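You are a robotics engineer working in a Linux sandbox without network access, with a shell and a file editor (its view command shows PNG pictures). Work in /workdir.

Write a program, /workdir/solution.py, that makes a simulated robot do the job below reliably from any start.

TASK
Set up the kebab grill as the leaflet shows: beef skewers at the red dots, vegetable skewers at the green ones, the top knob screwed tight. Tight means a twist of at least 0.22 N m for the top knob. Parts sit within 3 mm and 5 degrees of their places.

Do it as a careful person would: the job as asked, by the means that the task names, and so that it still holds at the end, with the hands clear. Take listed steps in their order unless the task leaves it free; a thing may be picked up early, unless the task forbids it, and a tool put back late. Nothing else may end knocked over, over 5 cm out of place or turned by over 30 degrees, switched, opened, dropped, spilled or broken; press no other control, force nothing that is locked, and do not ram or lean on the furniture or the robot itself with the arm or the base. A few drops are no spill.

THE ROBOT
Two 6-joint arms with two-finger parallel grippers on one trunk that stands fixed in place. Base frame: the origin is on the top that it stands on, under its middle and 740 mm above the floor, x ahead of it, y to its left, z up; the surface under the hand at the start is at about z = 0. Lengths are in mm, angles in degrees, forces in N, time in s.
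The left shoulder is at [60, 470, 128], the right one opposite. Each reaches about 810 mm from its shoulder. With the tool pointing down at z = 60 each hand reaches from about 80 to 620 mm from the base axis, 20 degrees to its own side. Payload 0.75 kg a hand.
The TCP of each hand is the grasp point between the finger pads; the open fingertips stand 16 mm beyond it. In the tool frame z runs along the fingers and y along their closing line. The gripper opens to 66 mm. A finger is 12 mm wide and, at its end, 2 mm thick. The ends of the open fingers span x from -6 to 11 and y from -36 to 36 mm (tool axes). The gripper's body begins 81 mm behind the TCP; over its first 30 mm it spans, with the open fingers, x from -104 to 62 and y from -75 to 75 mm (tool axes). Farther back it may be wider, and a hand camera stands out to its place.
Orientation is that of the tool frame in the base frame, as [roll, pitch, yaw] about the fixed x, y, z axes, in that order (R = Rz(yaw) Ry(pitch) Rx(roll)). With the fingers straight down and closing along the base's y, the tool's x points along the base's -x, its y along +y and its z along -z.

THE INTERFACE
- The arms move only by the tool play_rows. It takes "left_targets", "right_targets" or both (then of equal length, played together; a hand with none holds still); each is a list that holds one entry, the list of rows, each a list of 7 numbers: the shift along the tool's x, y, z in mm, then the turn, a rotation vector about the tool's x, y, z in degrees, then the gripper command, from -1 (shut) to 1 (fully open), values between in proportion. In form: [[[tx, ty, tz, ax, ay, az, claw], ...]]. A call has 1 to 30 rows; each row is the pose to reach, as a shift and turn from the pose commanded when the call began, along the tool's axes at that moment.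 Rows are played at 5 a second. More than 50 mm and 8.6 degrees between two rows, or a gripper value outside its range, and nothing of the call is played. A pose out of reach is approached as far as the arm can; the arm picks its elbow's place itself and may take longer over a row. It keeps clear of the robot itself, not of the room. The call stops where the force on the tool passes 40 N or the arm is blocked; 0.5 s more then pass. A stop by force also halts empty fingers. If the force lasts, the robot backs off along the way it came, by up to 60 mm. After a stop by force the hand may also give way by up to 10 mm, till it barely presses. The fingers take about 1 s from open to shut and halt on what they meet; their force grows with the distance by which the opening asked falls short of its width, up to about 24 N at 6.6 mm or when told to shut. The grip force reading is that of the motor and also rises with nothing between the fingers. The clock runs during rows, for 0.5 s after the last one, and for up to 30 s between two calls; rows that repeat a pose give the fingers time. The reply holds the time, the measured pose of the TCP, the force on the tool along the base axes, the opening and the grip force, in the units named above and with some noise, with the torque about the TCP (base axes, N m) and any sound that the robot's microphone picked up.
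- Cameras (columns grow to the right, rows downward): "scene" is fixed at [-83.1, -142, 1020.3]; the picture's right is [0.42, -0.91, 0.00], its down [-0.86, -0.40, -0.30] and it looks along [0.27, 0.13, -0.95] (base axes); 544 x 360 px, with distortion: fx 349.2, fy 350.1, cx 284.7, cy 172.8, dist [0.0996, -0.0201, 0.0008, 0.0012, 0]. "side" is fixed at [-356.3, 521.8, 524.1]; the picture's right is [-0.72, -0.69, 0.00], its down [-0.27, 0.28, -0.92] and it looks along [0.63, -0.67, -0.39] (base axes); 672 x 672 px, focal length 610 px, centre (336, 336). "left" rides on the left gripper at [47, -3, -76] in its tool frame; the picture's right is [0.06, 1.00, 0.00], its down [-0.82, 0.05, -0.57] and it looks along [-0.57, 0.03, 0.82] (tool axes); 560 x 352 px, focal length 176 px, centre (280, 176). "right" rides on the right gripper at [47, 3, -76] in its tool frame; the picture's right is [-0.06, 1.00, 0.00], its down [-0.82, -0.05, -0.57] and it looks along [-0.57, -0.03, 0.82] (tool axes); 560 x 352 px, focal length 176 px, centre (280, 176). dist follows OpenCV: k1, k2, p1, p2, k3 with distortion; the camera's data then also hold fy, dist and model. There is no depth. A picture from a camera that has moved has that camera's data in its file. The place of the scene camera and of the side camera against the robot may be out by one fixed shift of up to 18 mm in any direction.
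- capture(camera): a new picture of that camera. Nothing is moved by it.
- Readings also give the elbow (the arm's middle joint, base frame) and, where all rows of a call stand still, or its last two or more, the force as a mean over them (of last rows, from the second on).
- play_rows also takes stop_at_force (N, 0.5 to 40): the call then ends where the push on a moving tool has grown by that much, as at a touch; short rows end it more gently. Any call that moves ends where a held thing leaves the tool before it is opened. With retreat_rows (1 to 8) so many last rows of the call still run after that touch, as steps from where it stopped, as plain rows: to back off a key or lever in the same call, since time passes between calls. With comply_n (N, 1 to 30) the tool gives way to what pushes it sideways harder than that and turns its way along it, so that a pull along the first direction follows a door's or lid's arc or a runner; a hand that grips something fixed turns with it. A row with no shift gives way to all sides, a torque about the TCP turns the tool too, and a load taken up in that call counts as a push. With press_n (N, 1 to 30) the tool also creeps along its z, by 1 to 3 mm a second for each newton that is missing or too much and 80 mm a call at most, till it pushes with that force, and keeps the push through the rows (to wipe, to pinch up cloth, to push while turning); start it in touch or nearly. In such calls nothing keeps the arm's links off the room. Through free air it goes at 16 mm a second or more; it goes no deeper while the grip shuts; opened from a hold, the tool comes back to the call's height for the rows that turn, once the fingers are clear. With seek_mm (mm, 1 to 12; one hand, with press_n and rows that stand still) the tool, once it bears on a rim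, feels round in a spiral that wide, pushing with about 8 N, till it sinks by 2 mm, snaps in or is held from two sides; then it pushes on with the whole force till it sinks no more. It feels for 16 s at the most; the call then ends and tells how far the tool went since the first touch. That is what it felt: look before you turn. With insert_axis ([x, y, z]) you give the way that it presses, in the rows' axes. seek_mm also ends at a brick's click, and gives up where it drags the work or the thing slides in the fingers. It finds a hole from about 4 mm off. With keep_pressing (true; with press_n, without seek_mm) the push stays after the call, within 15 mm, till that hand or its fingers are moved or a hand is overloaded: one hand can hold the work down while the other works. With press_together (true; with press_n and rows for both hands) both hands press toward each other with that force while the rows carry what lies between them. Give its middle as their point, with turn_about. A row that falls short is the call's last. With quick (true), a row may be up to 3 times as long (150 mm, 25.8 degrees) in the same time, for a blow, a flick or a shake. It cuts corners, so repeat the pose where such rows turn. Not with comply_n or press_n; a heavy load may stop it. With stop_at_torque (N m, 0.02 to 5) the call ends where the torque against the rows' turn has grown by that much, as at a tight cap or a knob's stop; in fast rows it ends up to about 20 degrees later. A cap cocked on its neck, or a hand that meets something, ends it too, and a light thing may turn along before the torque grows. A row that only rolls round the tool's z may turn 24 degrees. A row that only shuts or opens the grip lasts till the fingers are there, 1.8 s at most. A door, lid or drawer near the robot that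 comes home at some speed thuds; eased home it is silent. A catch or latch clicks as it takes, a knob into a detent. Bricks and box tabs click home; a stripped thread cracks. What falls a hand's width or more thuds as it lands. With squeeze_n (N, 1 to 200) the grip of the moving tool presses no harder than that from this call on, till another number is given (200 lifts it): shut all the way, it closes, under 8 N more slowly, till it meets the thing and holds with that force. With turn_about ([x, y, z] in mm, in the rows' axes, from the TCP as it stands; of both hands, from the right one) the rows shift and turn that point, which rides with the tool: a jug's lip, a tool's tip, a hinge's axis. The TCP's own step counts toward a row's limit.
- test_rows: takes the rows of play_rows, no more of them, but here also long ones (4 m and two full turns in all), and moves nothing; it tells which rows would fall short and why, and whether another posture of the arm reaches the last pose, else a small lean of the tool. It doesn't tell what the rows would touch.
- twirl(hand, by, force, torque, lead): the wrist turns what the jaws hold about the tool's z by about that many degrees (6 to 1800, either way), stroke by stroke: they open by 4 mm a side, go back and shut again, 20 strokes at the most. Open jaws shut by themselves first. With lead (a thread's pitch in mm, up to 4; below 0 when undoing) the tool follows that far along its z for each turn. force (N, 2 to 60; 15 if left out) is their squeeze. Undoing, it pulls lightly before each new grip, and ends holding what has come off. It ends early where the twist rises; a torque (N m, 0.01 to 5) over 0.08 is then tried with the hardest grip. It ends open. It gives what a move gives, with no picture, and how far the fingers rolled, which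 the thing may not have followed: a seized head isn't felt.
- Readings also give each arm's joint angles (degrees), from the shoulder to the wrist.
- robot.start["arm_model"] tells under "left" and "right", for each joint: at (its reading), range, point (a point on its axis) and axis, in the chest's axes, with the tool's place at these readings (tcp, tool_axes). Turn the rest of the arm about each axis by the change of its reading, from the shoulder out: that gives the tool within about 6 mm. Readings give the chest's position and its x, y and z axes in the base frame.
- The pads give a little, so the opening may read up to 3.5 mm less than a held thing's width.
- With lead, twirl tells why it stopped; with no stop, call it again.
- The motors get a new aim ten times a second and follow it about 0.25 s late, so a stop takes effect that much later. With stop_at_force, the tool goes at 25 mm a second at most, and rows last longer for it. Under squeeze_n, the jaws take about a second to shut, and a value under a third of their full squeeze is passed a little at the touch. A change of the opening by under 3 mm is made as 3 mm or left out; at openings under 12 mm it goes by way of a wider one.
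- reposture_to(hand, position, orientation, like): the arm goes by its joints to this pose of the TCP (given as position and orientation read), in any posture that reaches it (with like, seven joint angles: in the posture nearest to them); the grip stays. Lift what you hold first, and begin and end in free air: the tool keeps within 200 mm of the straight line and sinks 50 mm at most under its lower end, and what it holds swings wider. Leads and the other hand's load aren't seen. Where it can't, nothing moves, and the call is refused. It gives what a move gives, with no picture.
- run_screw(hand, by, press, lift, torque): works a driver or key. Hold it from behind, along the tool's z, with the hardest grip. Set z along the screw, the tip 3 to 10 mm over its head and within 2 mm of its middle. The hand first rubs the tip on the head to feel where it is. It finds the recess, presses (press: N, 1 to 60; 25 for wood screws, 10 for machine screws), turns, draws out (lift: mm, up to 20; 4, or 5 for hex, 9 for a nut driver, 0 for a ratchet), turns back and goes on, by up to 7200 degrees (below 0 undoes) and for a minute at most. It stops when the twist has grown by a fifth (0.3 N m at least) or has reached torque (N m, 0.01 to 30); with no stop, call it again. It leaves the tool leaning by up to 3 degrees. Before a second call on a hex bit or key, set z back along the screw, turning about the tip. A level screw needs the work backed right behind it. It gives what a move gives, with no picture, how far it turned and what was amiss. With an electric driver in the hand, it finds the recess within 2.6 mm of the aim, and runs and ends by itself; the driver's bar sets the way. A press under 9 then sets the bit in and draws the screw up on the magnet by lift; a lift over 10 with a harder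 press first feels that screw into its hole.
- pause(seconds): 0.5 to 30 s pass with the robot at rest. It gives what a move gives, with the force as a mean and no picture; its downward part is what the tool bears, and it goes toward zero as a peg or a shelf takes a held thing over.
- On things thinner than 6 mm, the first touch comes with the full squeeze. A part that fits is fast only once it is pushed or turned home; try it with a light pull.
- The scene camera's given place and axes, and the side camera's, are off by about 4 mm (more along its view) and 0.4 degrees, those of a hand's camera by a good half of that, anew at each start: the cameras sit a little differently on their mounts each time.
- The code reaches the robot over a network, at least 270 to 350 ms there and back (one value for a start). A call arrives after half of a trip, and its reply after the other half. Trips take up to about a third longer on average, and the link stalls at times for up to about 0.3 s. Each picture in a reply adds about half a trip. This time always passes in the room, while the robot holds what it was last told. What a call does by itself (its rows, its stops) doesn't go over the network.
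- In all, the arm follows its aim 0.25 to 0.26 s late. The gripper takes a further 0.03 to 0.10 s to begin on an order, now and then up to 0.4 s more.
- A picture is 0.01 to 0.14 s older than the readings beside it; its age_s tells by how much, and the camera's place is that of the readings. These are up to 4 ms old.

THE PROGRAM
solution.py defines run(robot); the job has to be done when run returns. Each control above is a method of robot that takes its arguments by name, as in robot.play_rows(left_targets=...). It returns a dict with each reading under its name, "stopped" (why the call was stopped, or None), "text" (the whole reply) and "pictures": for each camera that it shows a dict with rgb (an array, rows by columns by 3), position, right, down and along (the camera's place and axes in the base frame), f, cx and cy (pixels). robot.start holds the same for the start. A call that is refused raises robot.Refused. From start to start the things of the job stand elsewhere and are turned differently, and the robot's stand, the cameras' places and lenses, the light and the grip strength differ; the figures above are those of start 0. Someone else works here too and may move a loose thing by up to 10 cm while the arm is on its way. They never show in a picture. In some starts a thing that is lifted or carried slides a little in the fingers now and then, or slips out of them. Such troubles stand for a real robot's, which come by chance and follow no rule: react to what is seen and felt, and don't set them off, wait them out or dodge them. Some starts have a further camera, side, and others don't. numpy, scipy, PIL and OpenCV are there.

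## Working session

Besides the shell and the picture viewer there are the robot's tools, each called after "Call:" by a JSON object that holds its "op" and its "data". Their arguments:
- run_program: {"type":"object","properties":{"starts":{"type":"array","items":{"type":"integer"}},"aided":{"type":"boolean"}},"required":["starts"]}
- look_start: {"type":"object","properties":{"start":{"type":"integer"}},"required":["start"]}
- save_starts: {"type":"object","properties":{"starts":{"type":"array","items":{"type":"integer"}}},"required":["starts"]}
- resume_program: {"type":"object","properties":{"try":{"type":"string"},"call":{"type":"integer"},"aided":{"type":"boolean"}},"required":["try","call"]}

Start 0 reads:
clock: 0.0
left_position: [301.0, 185.8, 241.0]
left_orientation: [179.2, -0.7, 179.8]
left_force: [0.2, -0.1, -1.9]
left_moment: [0.04, -0.02, 0.0]
left_opening: 66.1
left_grasp_force: 0.1
left_joint angles: [49.7, 3.4, 0.0, 83.4, 0.0, 94.4, 49.4]
left_elbow: [109.9, 411.1, 423.9]
right_position: [278.3, -73.1, 282.8]
right_orientation: [-179.0, -0.5, -179.7]
right_force: [0.0, 0.0, -0.7]
right_moment: [0.04, -0.02, 0.01]
right_opening: 66.1
right_grasp_force: 0.1
right_joint angles: [61.2, 23.8, 0.0, 45.9, 0.0, 111.4, 60.8]
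right_elbow: [144.9, -316.0, 377.9]
chest position: [-0.0, 0.2, 127.9]
chest axes: [[1.0, 0.0, 0.0], [0.0, 1.0, 0.0], [0.0, 0.0, 1.0]]
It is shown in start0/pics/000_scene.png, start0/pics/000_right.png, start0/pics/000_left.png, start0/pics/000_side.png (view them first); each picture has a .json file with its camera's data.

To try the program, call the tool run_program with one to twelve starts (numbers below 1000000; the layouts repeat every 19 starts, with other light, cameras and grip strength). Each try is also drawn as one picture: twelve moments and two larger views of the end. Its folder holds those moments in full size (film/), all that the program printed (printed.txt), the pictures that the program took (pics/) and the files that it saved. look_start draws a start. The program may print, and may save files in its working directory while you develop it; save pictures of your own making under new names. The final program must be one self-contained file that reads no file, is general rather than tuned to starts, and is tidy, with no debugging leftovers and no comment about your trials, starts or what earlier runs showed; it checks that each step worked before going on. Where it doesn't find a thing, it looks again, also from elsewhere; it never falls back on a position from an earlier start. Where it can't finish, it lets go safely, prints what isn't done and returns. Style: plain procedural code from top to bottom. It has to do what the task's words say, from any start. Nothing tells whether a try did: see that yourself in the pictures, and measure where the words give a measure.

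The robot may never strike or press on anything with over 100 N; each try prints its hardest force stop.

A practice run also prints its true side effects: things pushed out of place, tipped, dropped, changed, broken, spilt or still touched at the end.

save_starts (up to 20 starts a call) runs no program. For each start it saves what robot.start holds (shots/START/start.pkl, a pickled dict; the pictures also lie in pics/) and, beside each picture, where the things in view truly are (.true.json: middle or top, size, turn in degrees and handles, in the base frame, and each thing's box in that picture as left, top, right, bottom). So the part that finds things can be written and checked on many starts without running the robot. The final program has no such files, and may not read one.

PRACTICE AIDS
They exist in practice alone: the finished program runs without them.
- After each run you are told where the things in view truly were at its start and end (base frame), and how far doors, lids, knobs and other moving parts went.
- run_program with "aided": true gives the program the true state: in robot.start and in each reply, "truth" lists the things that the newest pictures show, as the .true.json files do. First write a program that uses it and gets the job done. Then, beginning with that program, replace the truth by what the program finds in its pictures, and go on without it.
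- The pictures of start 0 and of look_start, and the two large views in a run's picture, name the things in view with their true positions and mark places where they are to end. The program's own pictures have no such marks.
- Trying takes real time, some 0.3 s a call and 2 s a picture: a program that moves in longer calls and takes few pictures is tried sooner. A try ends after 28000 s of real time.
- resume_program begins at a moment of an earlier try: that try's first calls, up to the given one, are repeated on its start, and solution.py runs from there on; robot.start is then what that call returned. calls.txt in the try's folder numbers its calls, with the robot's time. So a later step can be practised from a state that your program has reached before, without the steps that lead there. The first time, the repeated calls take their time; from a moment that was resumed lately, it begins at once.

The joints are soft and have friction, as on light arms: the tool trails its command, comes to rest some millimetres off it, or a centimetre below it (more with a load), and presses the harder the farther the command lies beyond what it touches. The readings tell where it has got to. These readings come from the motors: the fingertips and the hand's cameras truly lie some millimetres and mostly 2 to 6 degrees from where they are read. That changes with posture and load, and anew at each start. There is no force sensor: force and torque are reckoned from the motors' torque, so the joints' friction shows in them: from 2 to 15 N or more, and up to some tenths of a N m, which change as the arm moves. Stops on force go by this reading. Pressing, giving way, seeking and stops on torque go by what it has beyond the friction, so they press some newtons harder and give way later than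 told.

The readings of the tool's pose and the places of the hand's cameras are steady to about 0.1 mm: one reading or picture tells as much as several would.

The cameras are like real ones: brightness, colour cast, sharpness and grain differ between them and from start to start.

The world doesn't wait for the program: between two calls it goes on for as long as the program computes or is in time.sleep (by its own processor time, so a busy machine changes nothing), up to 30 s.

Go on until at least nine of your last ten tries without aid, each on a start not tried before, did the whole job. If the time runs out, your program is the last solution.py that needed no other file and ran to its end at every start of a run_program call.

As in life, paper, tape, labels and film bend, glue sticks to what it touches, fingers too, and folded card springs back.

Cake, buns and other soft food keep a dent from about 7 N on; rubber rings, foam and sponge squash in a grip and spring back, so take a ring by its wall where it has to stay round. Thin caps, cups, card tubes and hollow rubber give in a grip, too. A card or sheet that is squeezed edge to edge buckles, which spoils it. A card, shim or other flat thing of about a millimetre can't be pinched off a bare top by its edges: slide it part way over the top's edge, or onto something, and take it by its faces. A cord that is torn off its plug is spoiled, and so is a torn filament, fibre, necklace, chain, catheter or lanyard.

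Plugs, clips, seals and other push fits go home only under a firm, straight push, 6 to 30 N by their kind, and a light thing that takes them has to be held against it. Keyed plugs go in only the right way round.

```bash
cd /workdir; ls -laR . | head -60; nproc; free -g; python3 -c "import sys, numpy, scipy, cv2, PIL; print(sys.version, numpy.__version__, scipy.__version__, cv2.__version__, PIL.__version__)"; pip list 2>/dev/null
```

```text
.:
total 16
drwxr-xr-x  4 agent agent 4096 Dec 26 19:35 .
drwxr-xr-x 22 root  root  4096 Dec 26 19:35 ..
drwxr-xr-x  2 agent agent 4096 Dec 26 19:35 pics
drwxr-xr-x  3 agent agent 4096 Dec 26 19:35 start0

./pics:
total 8
drwxr-xr-x 2 agent agent 4096 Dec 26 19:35 .
drwxr-xr-x 4 agent agent 4096 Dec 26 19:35 ..

./start0:
total 12
drwxr-xr-x 3 agent agent 4096 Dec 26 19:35 .
drwxr-xr-x 4 agent agent 4096 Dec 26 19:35 ..
drwxr-xr-x 2 agent agent 4096 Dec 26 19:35 pics

./start0/pics:
total 1552
drwxr-xr-x 2 agent agent   4096 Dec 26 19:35 .
drwxr-xr-x 3 agent agent   4096 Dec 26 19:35 ..
-rw-r--r-- 1 agent agent    194 Jan  1  1970 000_left.json
-rw-r--r-- 1 agent agent 291377 Jan  1  1970 000_left.png
-rw-r--r-- 1 agent agent    197 Jan  1  1970 000_right.json
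-rw-r--r-- 1 agent agent 312863 Jan  1  1970 000_right.png
-rw-r--r-- 1 agent agent    274 Jan  1  1970 000_scene.json
-rw-r--r-- 1 agent agent 307194 Jan  1  1970 000_scene.png
-rw-r--r-- 1 agent agent    196 Jan  1  1970 000_side.json
-rw-r--r-- 1 agent agent 644615 Jan  1  1970 000_side.png
2
               total        used        free      shared  buff/cache   available
Mem:               3           0           3           0           0           3
Swap:              0           0           0
3.13.15 (main, Aug  5 2026, 12:25:43) [GCC 15.3.0] 2.3.5 1.16.1 4.12.0 12.3.0
```

View /workdir/start0/pics/000_scene.png

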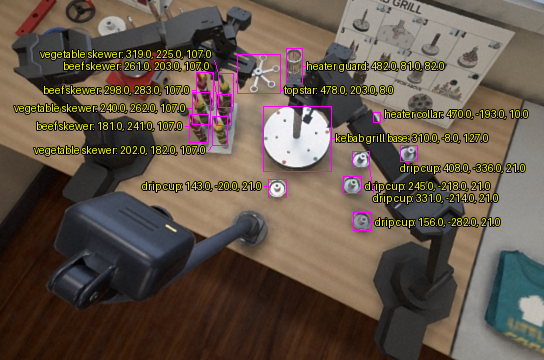

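View /workdir/start0/pics/000_right.png

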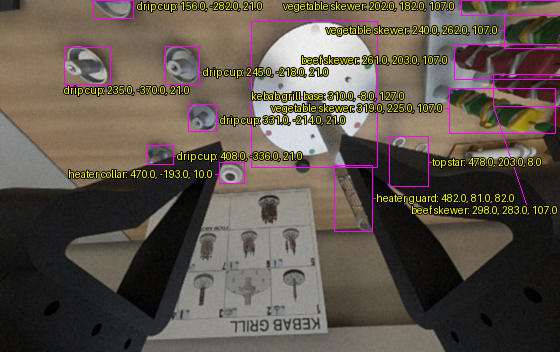

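View /workdir/start0/pics/000_left.png

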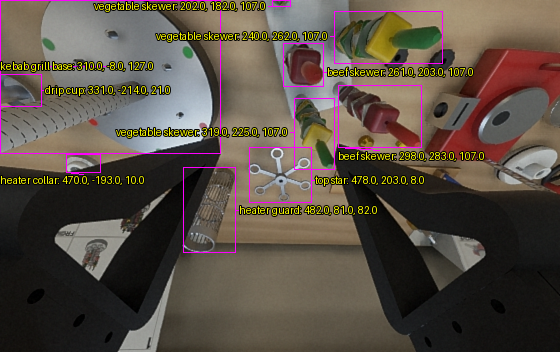

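View /workdir/start0/pics/000_side.png

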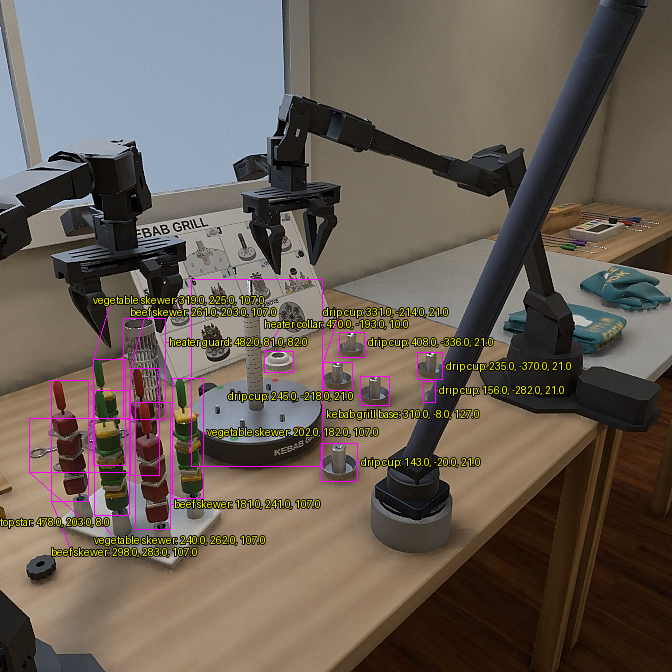

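Call:
{"op": "save_starts", "data": {"starts": [0,1,2,3,4,5,6,7,8,9,10,11,12,13,14,15,16,17,18]}}

```text
shots/0: start.pkl, pics/000_scene.true.json, pics/000_right.true.json, pics/000_left.true.json, pics/000_side.true.json
shots/1: start.pkl, pics/000_scene.true.json, pics/000_right.true.json, pics/000_left.true.json, pics/000_side.true.json
shots/2: start.pkl, pics/000_scene.true.json, pics/000_right.true.json, pics/000_left.true.json, pics/000_side.true.json
shots/3: start.pkl, pics/000_scene.true.json, pics/000_right.true.json, pics/000_left.true.json, pics/000_side.true.json
shots/4: start.pkl, pics/000_scene.true.json, pics/000_right.true.json, pics/000_left.true.json, pics/000_side.true.json
shots/5: start.pkl, pics/000_scene.true.json, pics/000_right.true.json, pics/000_left.true.json, pics/000_side.true.json
shots/6: start.pkl, pics/000_scene.true.json, pics/000_right.true.json, pics/000_left.true.json, pics/000_side.true.json
shots/7: start.pkl, pics/000_scene.true.json, pics/000_right.true.json, pics/000_left.true.json, pics/000_side.true.json
shots/8: start.pkl, pics/000_scene.true.json, pics/000_right.true.json, pics/000_left.true.json, pics/000_side.true.json
shots/9: start.pkl, pics/000_scene.true.json, pics/000_right.true.json, pics/000_left.true.json, pics/000_side.true.json
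shots/10: start.pkl, pics/000_scene.true.json, pics/000_right.true.json, pics/000_left.true.json, pics/000_side.true.json
shots/11: start.pkl, pics/000_scene.true.json, pics/000_right.true.json, pics/000_left.true.json, pics/000_side.true.json
shots/12: start.pkl, pics/000_scene.true.json, pics/000_right.true.json, pics/000_left.true.json, pics/000_side.true.json
shots/13: start.pkl, pics/000_scene.true.json, pics/000_right.true.json, pics/000_left.true.json, pics/000_side.true.json
shots/14: start.pkl, pics/000_scene.true.json, pics/000_right.true.json, pics/000_left.true.json, pics/000_side.true.json
shots/15: start.pkl, pics/000_scene.true.json, pics/000_right.true.json, pics/000_left.true.json, pics/000_side.true.json
shots/16: start.pkl, pics/000_scene.true.json, pics/000_right.true.json, pics/000_left.true.json, pics/000_side.true.json
shots/17: start.pkl, pics/000_scene.true.json, pics/000_right.true.json, pics/000_left.true.json, pics/000_side.true.json
shots/18: start.pkl, pics/000_scene.true.json, pics/000_right.true.json, pics/000_left.true.json, pics/000_side.true.json
```

```bash
cd /workdir; cat start0/pics/*.json; ls -R shots | head -50; pip list 2>/dev/null; which gcc g++ cc
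```

```text
{"position": [254.6, 181.6, 318.4], "right": [-0.0544, 0.9984, 0.015], "down": [0.8241, 0.0364, 0.5651], "along": [0.5637, 0.0431, -0.8248], "f": 175.9, "cx": 280.0, "cy": 176.0, "age_s": 0.091}{"position": [231.8, -69.1, 358.7], "right": [0.0547, 0.9983, -0.0189], "down": [0.8221, -0.0343, 0.5682], "along": [0.5667, -0.0466, -0.8226], "f": 175.9, "cx": 280.0, "cy": 176.0, "age_s": 0.075}{"position": [-83.1, -142.0, 1020.3], "right": [0.4226, -0.9063, 0.0], "down": [-0.865, -0.4033, -0.2985], "along": [0.2705, 0.1261, -0.9544], "f": 349.2, "cx": 284.7, "cy": 172.8, "fy": 350.1, "dist": [0.0996, -0.0201, 0.0008, 0.0012, 0], "model": "radial", "age_s": 0.095}{"position": [-356.3, 521.8, 524.1], "right": [-0.7239, -0.6899, 0.0], "down": [-0.2717, 0.285, -0.9192], "along": [0.6342, -0.6654, -0.3938], "f": 609.8, "cx": 336.0, "cy": 336.0, "age_s": 0.077}shots:
0
1
10
11
12
13
14
15
16
17
18
2
3
4
5
6
7
8
9

shots/0:
pics
start.pkl

shots/0/pics:
000_left.json
000_left.png
000_left.true.json
000_right.json
000_right.png
000_right.true.json
000_scene.json
000_scene.png
000_scene.true.json
000_side.json
000_side.png
000_side.true.json

shots/1:
pics
start.pkl

shots/1/pics:
000_left.json
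000_left.png
000_left.true.json
000_right.json
000_right.png
000_right.true.jsonwhich: no gcc in (/usr/local/sbin:/usr/local/bin:/usr/sbin:/usr/bin:/sbin:/bin)
which: no g++ in (/usr/local/sbin:/usr/local/bin:/usr/sbin:/usr/bin:/sbin:/bin)
which: no cc in (/usr/local/sbin:/usr/local/bin:/usr/sbin:/usr/bin:/sbin:/bin)
```

```bash
cd /workdir; cat shots/0/pics/000_scene.true.json; echo; cat shots/0/pics/000_side.true.json; echo; python3 -c "
import pickle
s=pickle.load(open('shots/0/start.pkl','rb'))
for k,v in s.items():
    if k=='pictures':
        for c,p in v.items(): print(c,{a:(b if a!='rgb' else b.shape) for a,b in p.items()})
    else: print(k,':',v)
"
```

```text
{"time_s": 0.0, "things": [{"name": "kebab grill base", "centre": [310.0, -8.0, 127.0], "size": [206.0, 206.0, 254.0], "yaw": -89.0, "tilt": 0, "foot_top_z": [0.0, 254.0], "box": [263, 106, 331, 171]}, {"name": "heater collar", "centre": [470.0, -193.0, 10.0], "size": [56.0, 56.0, 20.0], "yaw": -79.0, "tilt": 0, "foot_top_z": [0.0, 20.0], "box": [373, 112, 380, 122]}, {"name": "heater guard", "centre": [482.0, 81.0, 82.0], "size": [46.0, 46.0, 164.0], "yaw": 88.0, "tilt": 0, "foot_top_z": [0.0, 164.0], "box": [286, 48, 302, 83]}, {"name": "drip cup", "centre": [156.0, -282.0, 21.0], "size": [52.0, 49.0, 42.0], "yaw": -40.0, "tilt": 0, "foot_top_z": [0.0, 42.0], "box": [353, 212, 371, 230]}, {"name": "beef skewer", "centre": [181.0, 241.0, 107.0], "size": [27.0, 26.0, 190.0], "yaw": -70.0, "tilt": 1, "foot_top_z": [12.0, 202.0], "box": [189, 114, 208, 142]}, {"name": "drip cup", "centre": [235.0, -370.0, 21.0], "size": [52.0, 49.0, 42.0], "yaw": 145.0, "tilt": 0, "foot_top_z": [0.0, 42.0]}, {"name": "vegetable skewer", "centre": [202.0, 182.0, 107.0], "size": [27.0, 26.0, 190.0], "yaw": -70.0, "tilt": 1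, "foot_top_z": [12.0, 202.0], "box": [212, 116, 227, 145]}, {"name": "drip cup", "centre": [408.0, -336.0, 21.0], "size": [52.0, 49.0, 42.0], "yaw": -175.0, "tilt": 0, "foot_top_z": [0.0, 42.0], "box": [400, 145, 417, 161]}, {"name": "beef skewer", "centre": [261.0, 203.0, 107.0], "size": [27.0, 26.0, 190.0], "yaw": -70.0, "tilt": 1, "foot_top_z": [12.0, 202.0], "box": [216, 94, 231, 125]}, {"name": "drip cup", "centre": [245.0, -218.0, 21.0], "size": [52.0, 49.0, 42.0], "yaw": 139.0, "tilt": 0, "foot_top_z": [0.0, 42.0], "box": [343, 176, 361, 193]}, {"name": "vegetable skewer", "centre": [240.0, 262.0, 107.0], "size": [27.0, 26.0, 190.0], "yaw": -70.0, "tilt": 1, "foot_top_z": [12.0, 202.0], "box": [192, 92, 210, 124]}, {"name": "drip cup", "centre": [331.0, -214.0, 21.0], "size": [52.0, 49.0, 42.0], "yaw": -30.0, "tilt": 0, "foot_top_z": [0.0, 42.0], "box": [352, 151, 369, 167]}, {"name": "beef skewer", "centre": [298.0, 283.0, 107.0], "size": [27.0, 26.0, 190.0], "yaw": -70.0, "tilt": 1, "foot_top_z": [12.0, 202.0], "box": [196, 72, 213, 105]}, {"name": "drip cup", "centre": [143.0, -20.0, 21.0], "size": [52.0, 49.0, 42.0], "yaw": -140.0, "tilt": 0, "foot_top_z": [0.0, 42.0], "box": [268, 179, 286, 197]}, {"name": "vegetable skewer", "centre": [319.0, 225.0, 107.0], "size": [27.0, 26.0, 190.0], "yaw": -70.0, "tilt": 1, "foot_top_z": [12.0, 202.0], "box": [218, 73, 233, 107]}, {"name": "top star", "centre": [478.0, 203.0, 8.0], "size": [128.0, 145.0, 16.0], "yaw": 101.0, "tilt": 0, "foot_top_z": [0.0, 16.0], "box": [237, 54, 280, 93]}]}
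{"time_s": 0.0, "things": [{"name": "kebab grill base", "centre": [310.0, -8.0, 127.0], "size": [206.0, 206.0, 254.0], "yaw": -89.0, "tilt": 0, "foot_top_z": [0.0, 254.0], "box": [191, 279, 322, 466]}, {"name": "heater collar", "centre": [470.0, -193.0, 10.0], "size": [56.0, 56.0, 20.0], "yaw": -79.0, "tilt": 0, "foot_top_z": [0.0, 20.0], "box": [264, 351, 293, 372]}, {"name": "heater guard", "centre": [482.0, 81.0, 82.0], "size": [46.0, 46.0, 164.0], "yaw": 88.0, "tilt": 0, "foot_top_z": [0.0, 164.0], "box": [123, 318, 165, 419]}, {"name": "drip cup", "centre": [156.0, -282.0, 21.0], "size": [52.0, 49.0, 42.0], "yaw": -40.0, "tilt": 0, "foot_top_z": [0.0, 42.0], "box": [423, 381, 435, 402]}, {"name": "beef skewer", "centre": [181.0, 241.0, 107.0], "size": [27.0, 26.0, 190.0], "yaw": -70.0, "tilt": 1, "foot_top_z": [12.0, 202.0], "box": [135, 402, 170, 529]}, {"name": "drip cup", "centre": [235.0, -370.0, 21.0], "size": [52.0, 49.0, 42.0], "yaw": 145.0, "tilt": 0, "foot_top_z": [0.0, 42.0], "box": [417, 352, 442, 379]}, {"name": "vegetable skewer", "centre": [202.0, 182.0, 107.0], "size": [27.0, 26.0, 190.0], "yaw": -70.0, "tilt": 1, "foot_top_z": [12.0, 202.0], "box": [172, 378, 203, 498]}, {"name": "drip cup", "centre": [408.0, -336.0, 21.0], "size": [52.0, 49.0, 42.0], "yaw": -175.0, "tilt": 0, "foot_top_z": [0.0, 42.0], "box": [339, 332, 364, 357]}, {"name": "beef skewer", "centre": [261.0, 203.0, 107.0], "size": [27.0, 26.0, 190.0], "yaw": -70.0, "tilt": 1, "foot_top_z": [12.0, 202.0], "box": [130, 368, 159, 475]}, {"name": "drip cup", "centre": [245.0, -218.0, 21.0], "size": [52.0, 49.0, 42.0], "yaw": 139.0, "tilt": 0, "foot_top_z": [0.0, 42.0], "box": [360, 376, 389, 405]}, {"name": "vegetable skewer", "centre": [240.0, 262.0, 107.0], "size": [27.0, 26.0, 190.0],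 "yaw": -70.0, "tilt": 1, "foot_top_z": [12.0, 202.0], "box": [94, 390, 129, 515]}, {"name": "drip cup", "centre": [331.0, -214.0, 21.0], "size": [52.0, 49.0, 42.0], "yaw": -30.0, "tilt": 0, "foot_top_z": [0.0, 42.0], "box": [323, 362, 352, 390]}, {"name": "beef skewer", "centre": [298.0, 283.0, 107.0], "size": [27.0, 26.0, 190.0], "yaw": -70.0, "tilt": 1, "foot_top_z": [12.0, 202.0], "box": [51, 380, 88, 501]}, {"name": "drip cup", "centre": [143.0, -20.0, 21.0], "size": [52.0, 49.0, 42.0], "yaw": -140.0, "tilt": 0, "foot_top_z": [0.0, 42.0], "box": [321, 443, 357, 481]}, {"name": "vegetable skewer", "centre": [319.0, 225.0, 107.0], "size": [27.0, 26.0, 190.0], "yaw": -70.0, "tilt": 1, "foot_top_z": [12.0, 202.0], "box": [93, 359, 125, 465]}, {"name": "top star", "centre": [478.0, 203.0, 8.0], "size": [128.0, 145.0, 16.0], "yaw": 101.0, "tilt": 0, "foot_top_z": [0.0, 16.0], "box": [29, 418, 130, 472]}]}
stopped : None
text : clock: 0.0
left_position: [301.0, 185.8, 241.0]
left_orientation: [179.2, -0.7, 179.8]
left_force: [0.2, -0.1, -1.9]
left_moment: [0.04, -0.02, 0.0]
left_opening: 66.1
left_grasp_force: 0.1
left_joint angles: [49.7, 3.4, 0.0, 83.4, 0.0, 94.4, 49.4]
left_elbow: [109.9, 411.1, 423.9]
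right_position: [278.3, -73.1, 282.8]
right_orientation: [-179.0, -0.5, -179.7]
right_force: [0.0, 0.0, -0.7]
right_moment: [0.04, -0.02, 0.01]
right_opening: 66.1
right_grasp_force: 0.1
right_joint angles: [61.2, 23.8, 0.0, 45.9, 0.0, 111.4, 60.8]
right_elbow: [144.9, -316.0, 377.9]
chest position: [-0.0, 0.2, 127.9]
chest axes: [[1.0, 0.0, 0.0], [0.0, 1.0, 0.0], [0.0, 0.0, 1.0]]
clock : 0.0
left_position : [301.0, 185.8, 241.0]
left_orientation : [179.2, -0.7, 179.8]
left_force : [0.2, -0.1, -1.9]
left_moment : [0.04, -0.02, 0.0]
left_opening : 66.1
left_grasp_force : 0.1
left_joint angles : [49.7, 3.4, 0.0, 83.4, 0.0, 94.4, 49.4]
left_elbow : [109.9, 411.1, 423.9]
right_position : [278.3, -73.1, 282.8]
right_orientation : [-179.0, -0.5, -179.7]
right_force : [0.0, 0.0, -0.7]
right_moment : [0.04, -0.02, 0.01]
right_opening : 66.1
right_grasp_force : 0.1
right_joint angles : [61.2, 23.8, 0.0, 45.9, 0.0, 111.4, 60.8]
right_elbow : [144.9, -316.0, 377.9]
chest position : [-0.0, 0.2, 127.9]
chest axes : [[1.0, 0.0, 0.0], [0.0, 1.0, 0.0], [0.0, 0.0, 1.0]]
scene {'position': array([ -83.1, -142. , 1020.3]), 'right': array([ 0.4226, -0.9063,  0.    ]), 'down': array([-0.865 , -0.4033, -0.2985]), 'along': array([ 0.2705,  0.1261, -0.9544]), 'f': 349.2, 'cx': 284.7, 'cy': 172.8, 'fy': 350.1, 'dist': array([ 0.0996, -0.0201,  0.0008,  0.0012,  0.    ]), 'model': 'radial', 'age_s': 0.095, 'rgb': (360, 544, 3)}
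right {'position': array([231.8, -69.1, 358.7]), 'right': array([ 0.0547,  0.9983, -0.0189]), 'down': array([ 0.8221, -0.0343,  0.5682]), 'along': array([ 0.5667, -0.0466, -0.8226]), 'f': 175.9, 'cx': 280.0, 'cy': 176.0, 'age_s': 0.075, 'rgb': (352, 560, 3)}
left {'position': array([254.6, 181.6, 318.4]), 'right': array([-0.0544,  0.9984,  0.015 ]), 'down': array([0.8241, 0.0364, 0.5651]), 'along': array([ 0.5637,  0.0431, -0.8248]), 'f': 175.9, 'cx': 280.0, 'cy': 176.0, 'age_s': 0.091, 'rgb': (352, 560, 3)}
side {'position': array([-356.3,  521.8,  524.1]), 'right': array([-0.7239, -0.6899,  0.    ]), 'down': array([-0.2717,  0.285 , -0.9192]), 'along': array([ 0.6342, -0.6654, -0.3938]), 'f': 609.8, 'cx': 336.0, 'cy': 336.0, 'age_s': 0.077, 'rgb': (672, 672, 3)}
arm_model : {'left': {'at': [49.7, 3.37, 0.0, 83.41, 0.04, 94.35, 49.41], 'range': [[-175.0, 175.0], [-104.0, 70.0], [0.0, 0.0], [2.0, 178.0], [-175.0, 175.0], [-105.0, 126.0], [-175.0, 175.0]], 'point': [[60.0, 470.0, -48.0], [60.0, 470.0, 0.0], [60.0, 470.0, 0.0], [109.9, 411.2, 296.0], [239.0, 258.9, 307.2], [303.6, 182.8, 312.9], [302.2, 184.3, 208.1]], 'axis': [[0.0, 0.0, -1.0], [0.7626, 0.6468, 0.0], [0.0, 0.0, 0.0], [0.7626, 0.6468, 0.0], [-0.6458, 0.7614, -0.0561], [0.7627, 0.6468, -0.0006], [0.0133, -0.0147, 0.9998]], 'slides': [False, False, False, False, False, False, False], 'tcp': [301.0, 185.7, 113.2], 'tool_axes': [[-0.9999, 0.0041, 0.0126], [0.0043, 0.9999, 0.0147], [-0.0125, 0.0147, -0.9998]]}, 'right': {'at': [61.2, 23.8, 0.0, 45.92, 0.01, 111.43, 60.81], 'range': [[-175.0, 175.0], [-104.0, 70.0], [0.0, 0.0], [2.0, 178.0], [-175.0, 175.0], [-105.0, 126.0], [-175.0, 175.0]], 'point': [[60.0, -470.0, -48.0], [60.0, -470.0, 0.0], [60.0, -470.0, 0.0], [144.6, -316.2, 250.5], [235.0, -151.8, 319.8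], [280.1, -69.6, 354.5], [279.1, -71.4, 249.8]], 'axis': [[0.0, 0.0, 1.0], [-0.8763, 0.4818, 0.0], [0.0, 0.0, 0.0], [-0.8763, 0.4818, 0.0], [0.4519, 0.822, 0.3466], [-0.8763, 0.4817, 0.0001], [-0.0097, -0.0175, -0.9998]], 'slides': [False, False, False, False, False, False, False], 'tcp': [278.3, -73.1, 154.8], 'tool_axes': [[-0.9999, -0.006, 0.0091], [-0.0061, 0.9998, -0.0175], [-0.0089, -0.0175, -0.9998]]}}
```

```bash
cd /workdir; mkdir -p view; python3 -c "
from PIL import Image
import os
for s in range(19):
    print(s, [ (f, Image.open(f'shots/{s}/pics/'+f).size) for f in sorted(os.listdir(f'shots/{s}/pics')) if f.endswith('png')])
im=Image.open('shots/0/pics/000_side.png'); im.crop((0,180,460,600)).resize((1380,1260),Image.LANCZOS).save('view/a.png')
im=Image.open('shots/0/pics/000_scene.png'); im.resize((1632,1080),Image.LANCZOS).save('view/b.png')
im=Image.open('shots/0/pics/000_right.png'); im.rotate(180).resize((1680,1056),Image.LANCZOS).save('view/c.png')
im=Image.open('shots/0/pics/000_left.png'); im.rotate(180).resize((1680,1056),Image.LANCZOS).save('view/d.png')
"
```

```text
0 [('000_left.png', (560, 352)), ('000_right.png', (560, 352)), ('000_scene.png', (544, 360)), ('000_side.png', (672, 672))]
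1 [('000_left.png', (560, 352)), ('000_right.png', (560, 352)), ('000_scene.png', (544, 360)), ('000_side.png', (672, 672))]
2 [('000_left.png', (560, 352)), ('000_right.png', (560, 352)), ('000_scene.png', (544, 360)), ('000_side.png', (672, 672))]
3 [('000_left.png', (560, 352)), ('000_right.png', (560, 352)), ('000_scene.png', (544, 360)), ('000_side.png', (672, 672))]
4 [('000_left.png', (560, 352)), ('000_right.png', (560, 352)), ('000_scene.png', (544, 360)), ('000_side.png', (672, 672))]
5 [('000_left.png', (560, 352)), ('000_right.png', (560, 352)), ('000_scene.png', (544, 360)), ('000_side.png', (672, 672))]
6 [('000_left.png', (560, 352)), ('000_right.png', (560, 352)), ('000_scene.png', (544, 360)), ('000_side.png', (672, 672))]
7 [('000_left.png', (560, 352)), ('000_right.png', (560, 352)), ('000_scene.png', (544, 360)), ('000_side.png', (672, 672))]
8 [('000_left.png', (560, 352)), ('000_right.png', (560, 352)), ('000_scene.png', (544, 360)), ('000_side.png', (672, 672))]
9 [('000_left.png', (560, 352)), ('000_right.png', (560, 352)), ('000_scene.png', (544, 360)), ('000_side.png', (672, 672))]
10 [('000_left.png', (560, 352)), ('000_right.png', (560, 352)), ('000_scene.png', (544, 360)), ('000_side.png', (672, 672))]
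11 [('000_left.png', (560, 352)), ('000_right.png', (560, 352)), ('000_scene.png', (544, 360)), ('000_side.png', (672, 672))]
12 [('000_left.png', (560, 352)), ('000_right.png', (560, 352)), ('000_scene.png', (544, 360)), ('000_side.png', (672, 672))]
13 [('000_left.png', (560, 352)), ('000_right.png', (560, 352)), ('000_scene.png', (544, 360)), ('000_side.png', (672, 672))]
14 [('000_left.png', (560, 352)), ('000_right.png', (560, 352)), ('000_scene.png', (544, 360)), ('000_side.png', (672, 672))]
15 [('000_left.png', (560, 352)), ('000_right.png', (560, 352)), ('000_scene.png', (544, 360)), ('000_side.png', (672, 672))]
16 [('000_left.png', (560, 352)), ('000_right.png', (560, 352)), ('000_scene.png', (544, 360)), ('000_side.png', (672, 672))]
17 [('000_left.png', (560, 352)), ('000_right.png', (560, 352)), ('000_scene.png', (544, 360)), ('000_side.png', (672, 672))]
18 [('000_left.png', (560, 352)), ('000_right.png', (560, 352)), ('000_scene.png', (544, 360)), ('000_side.png', (672, 672))]
```

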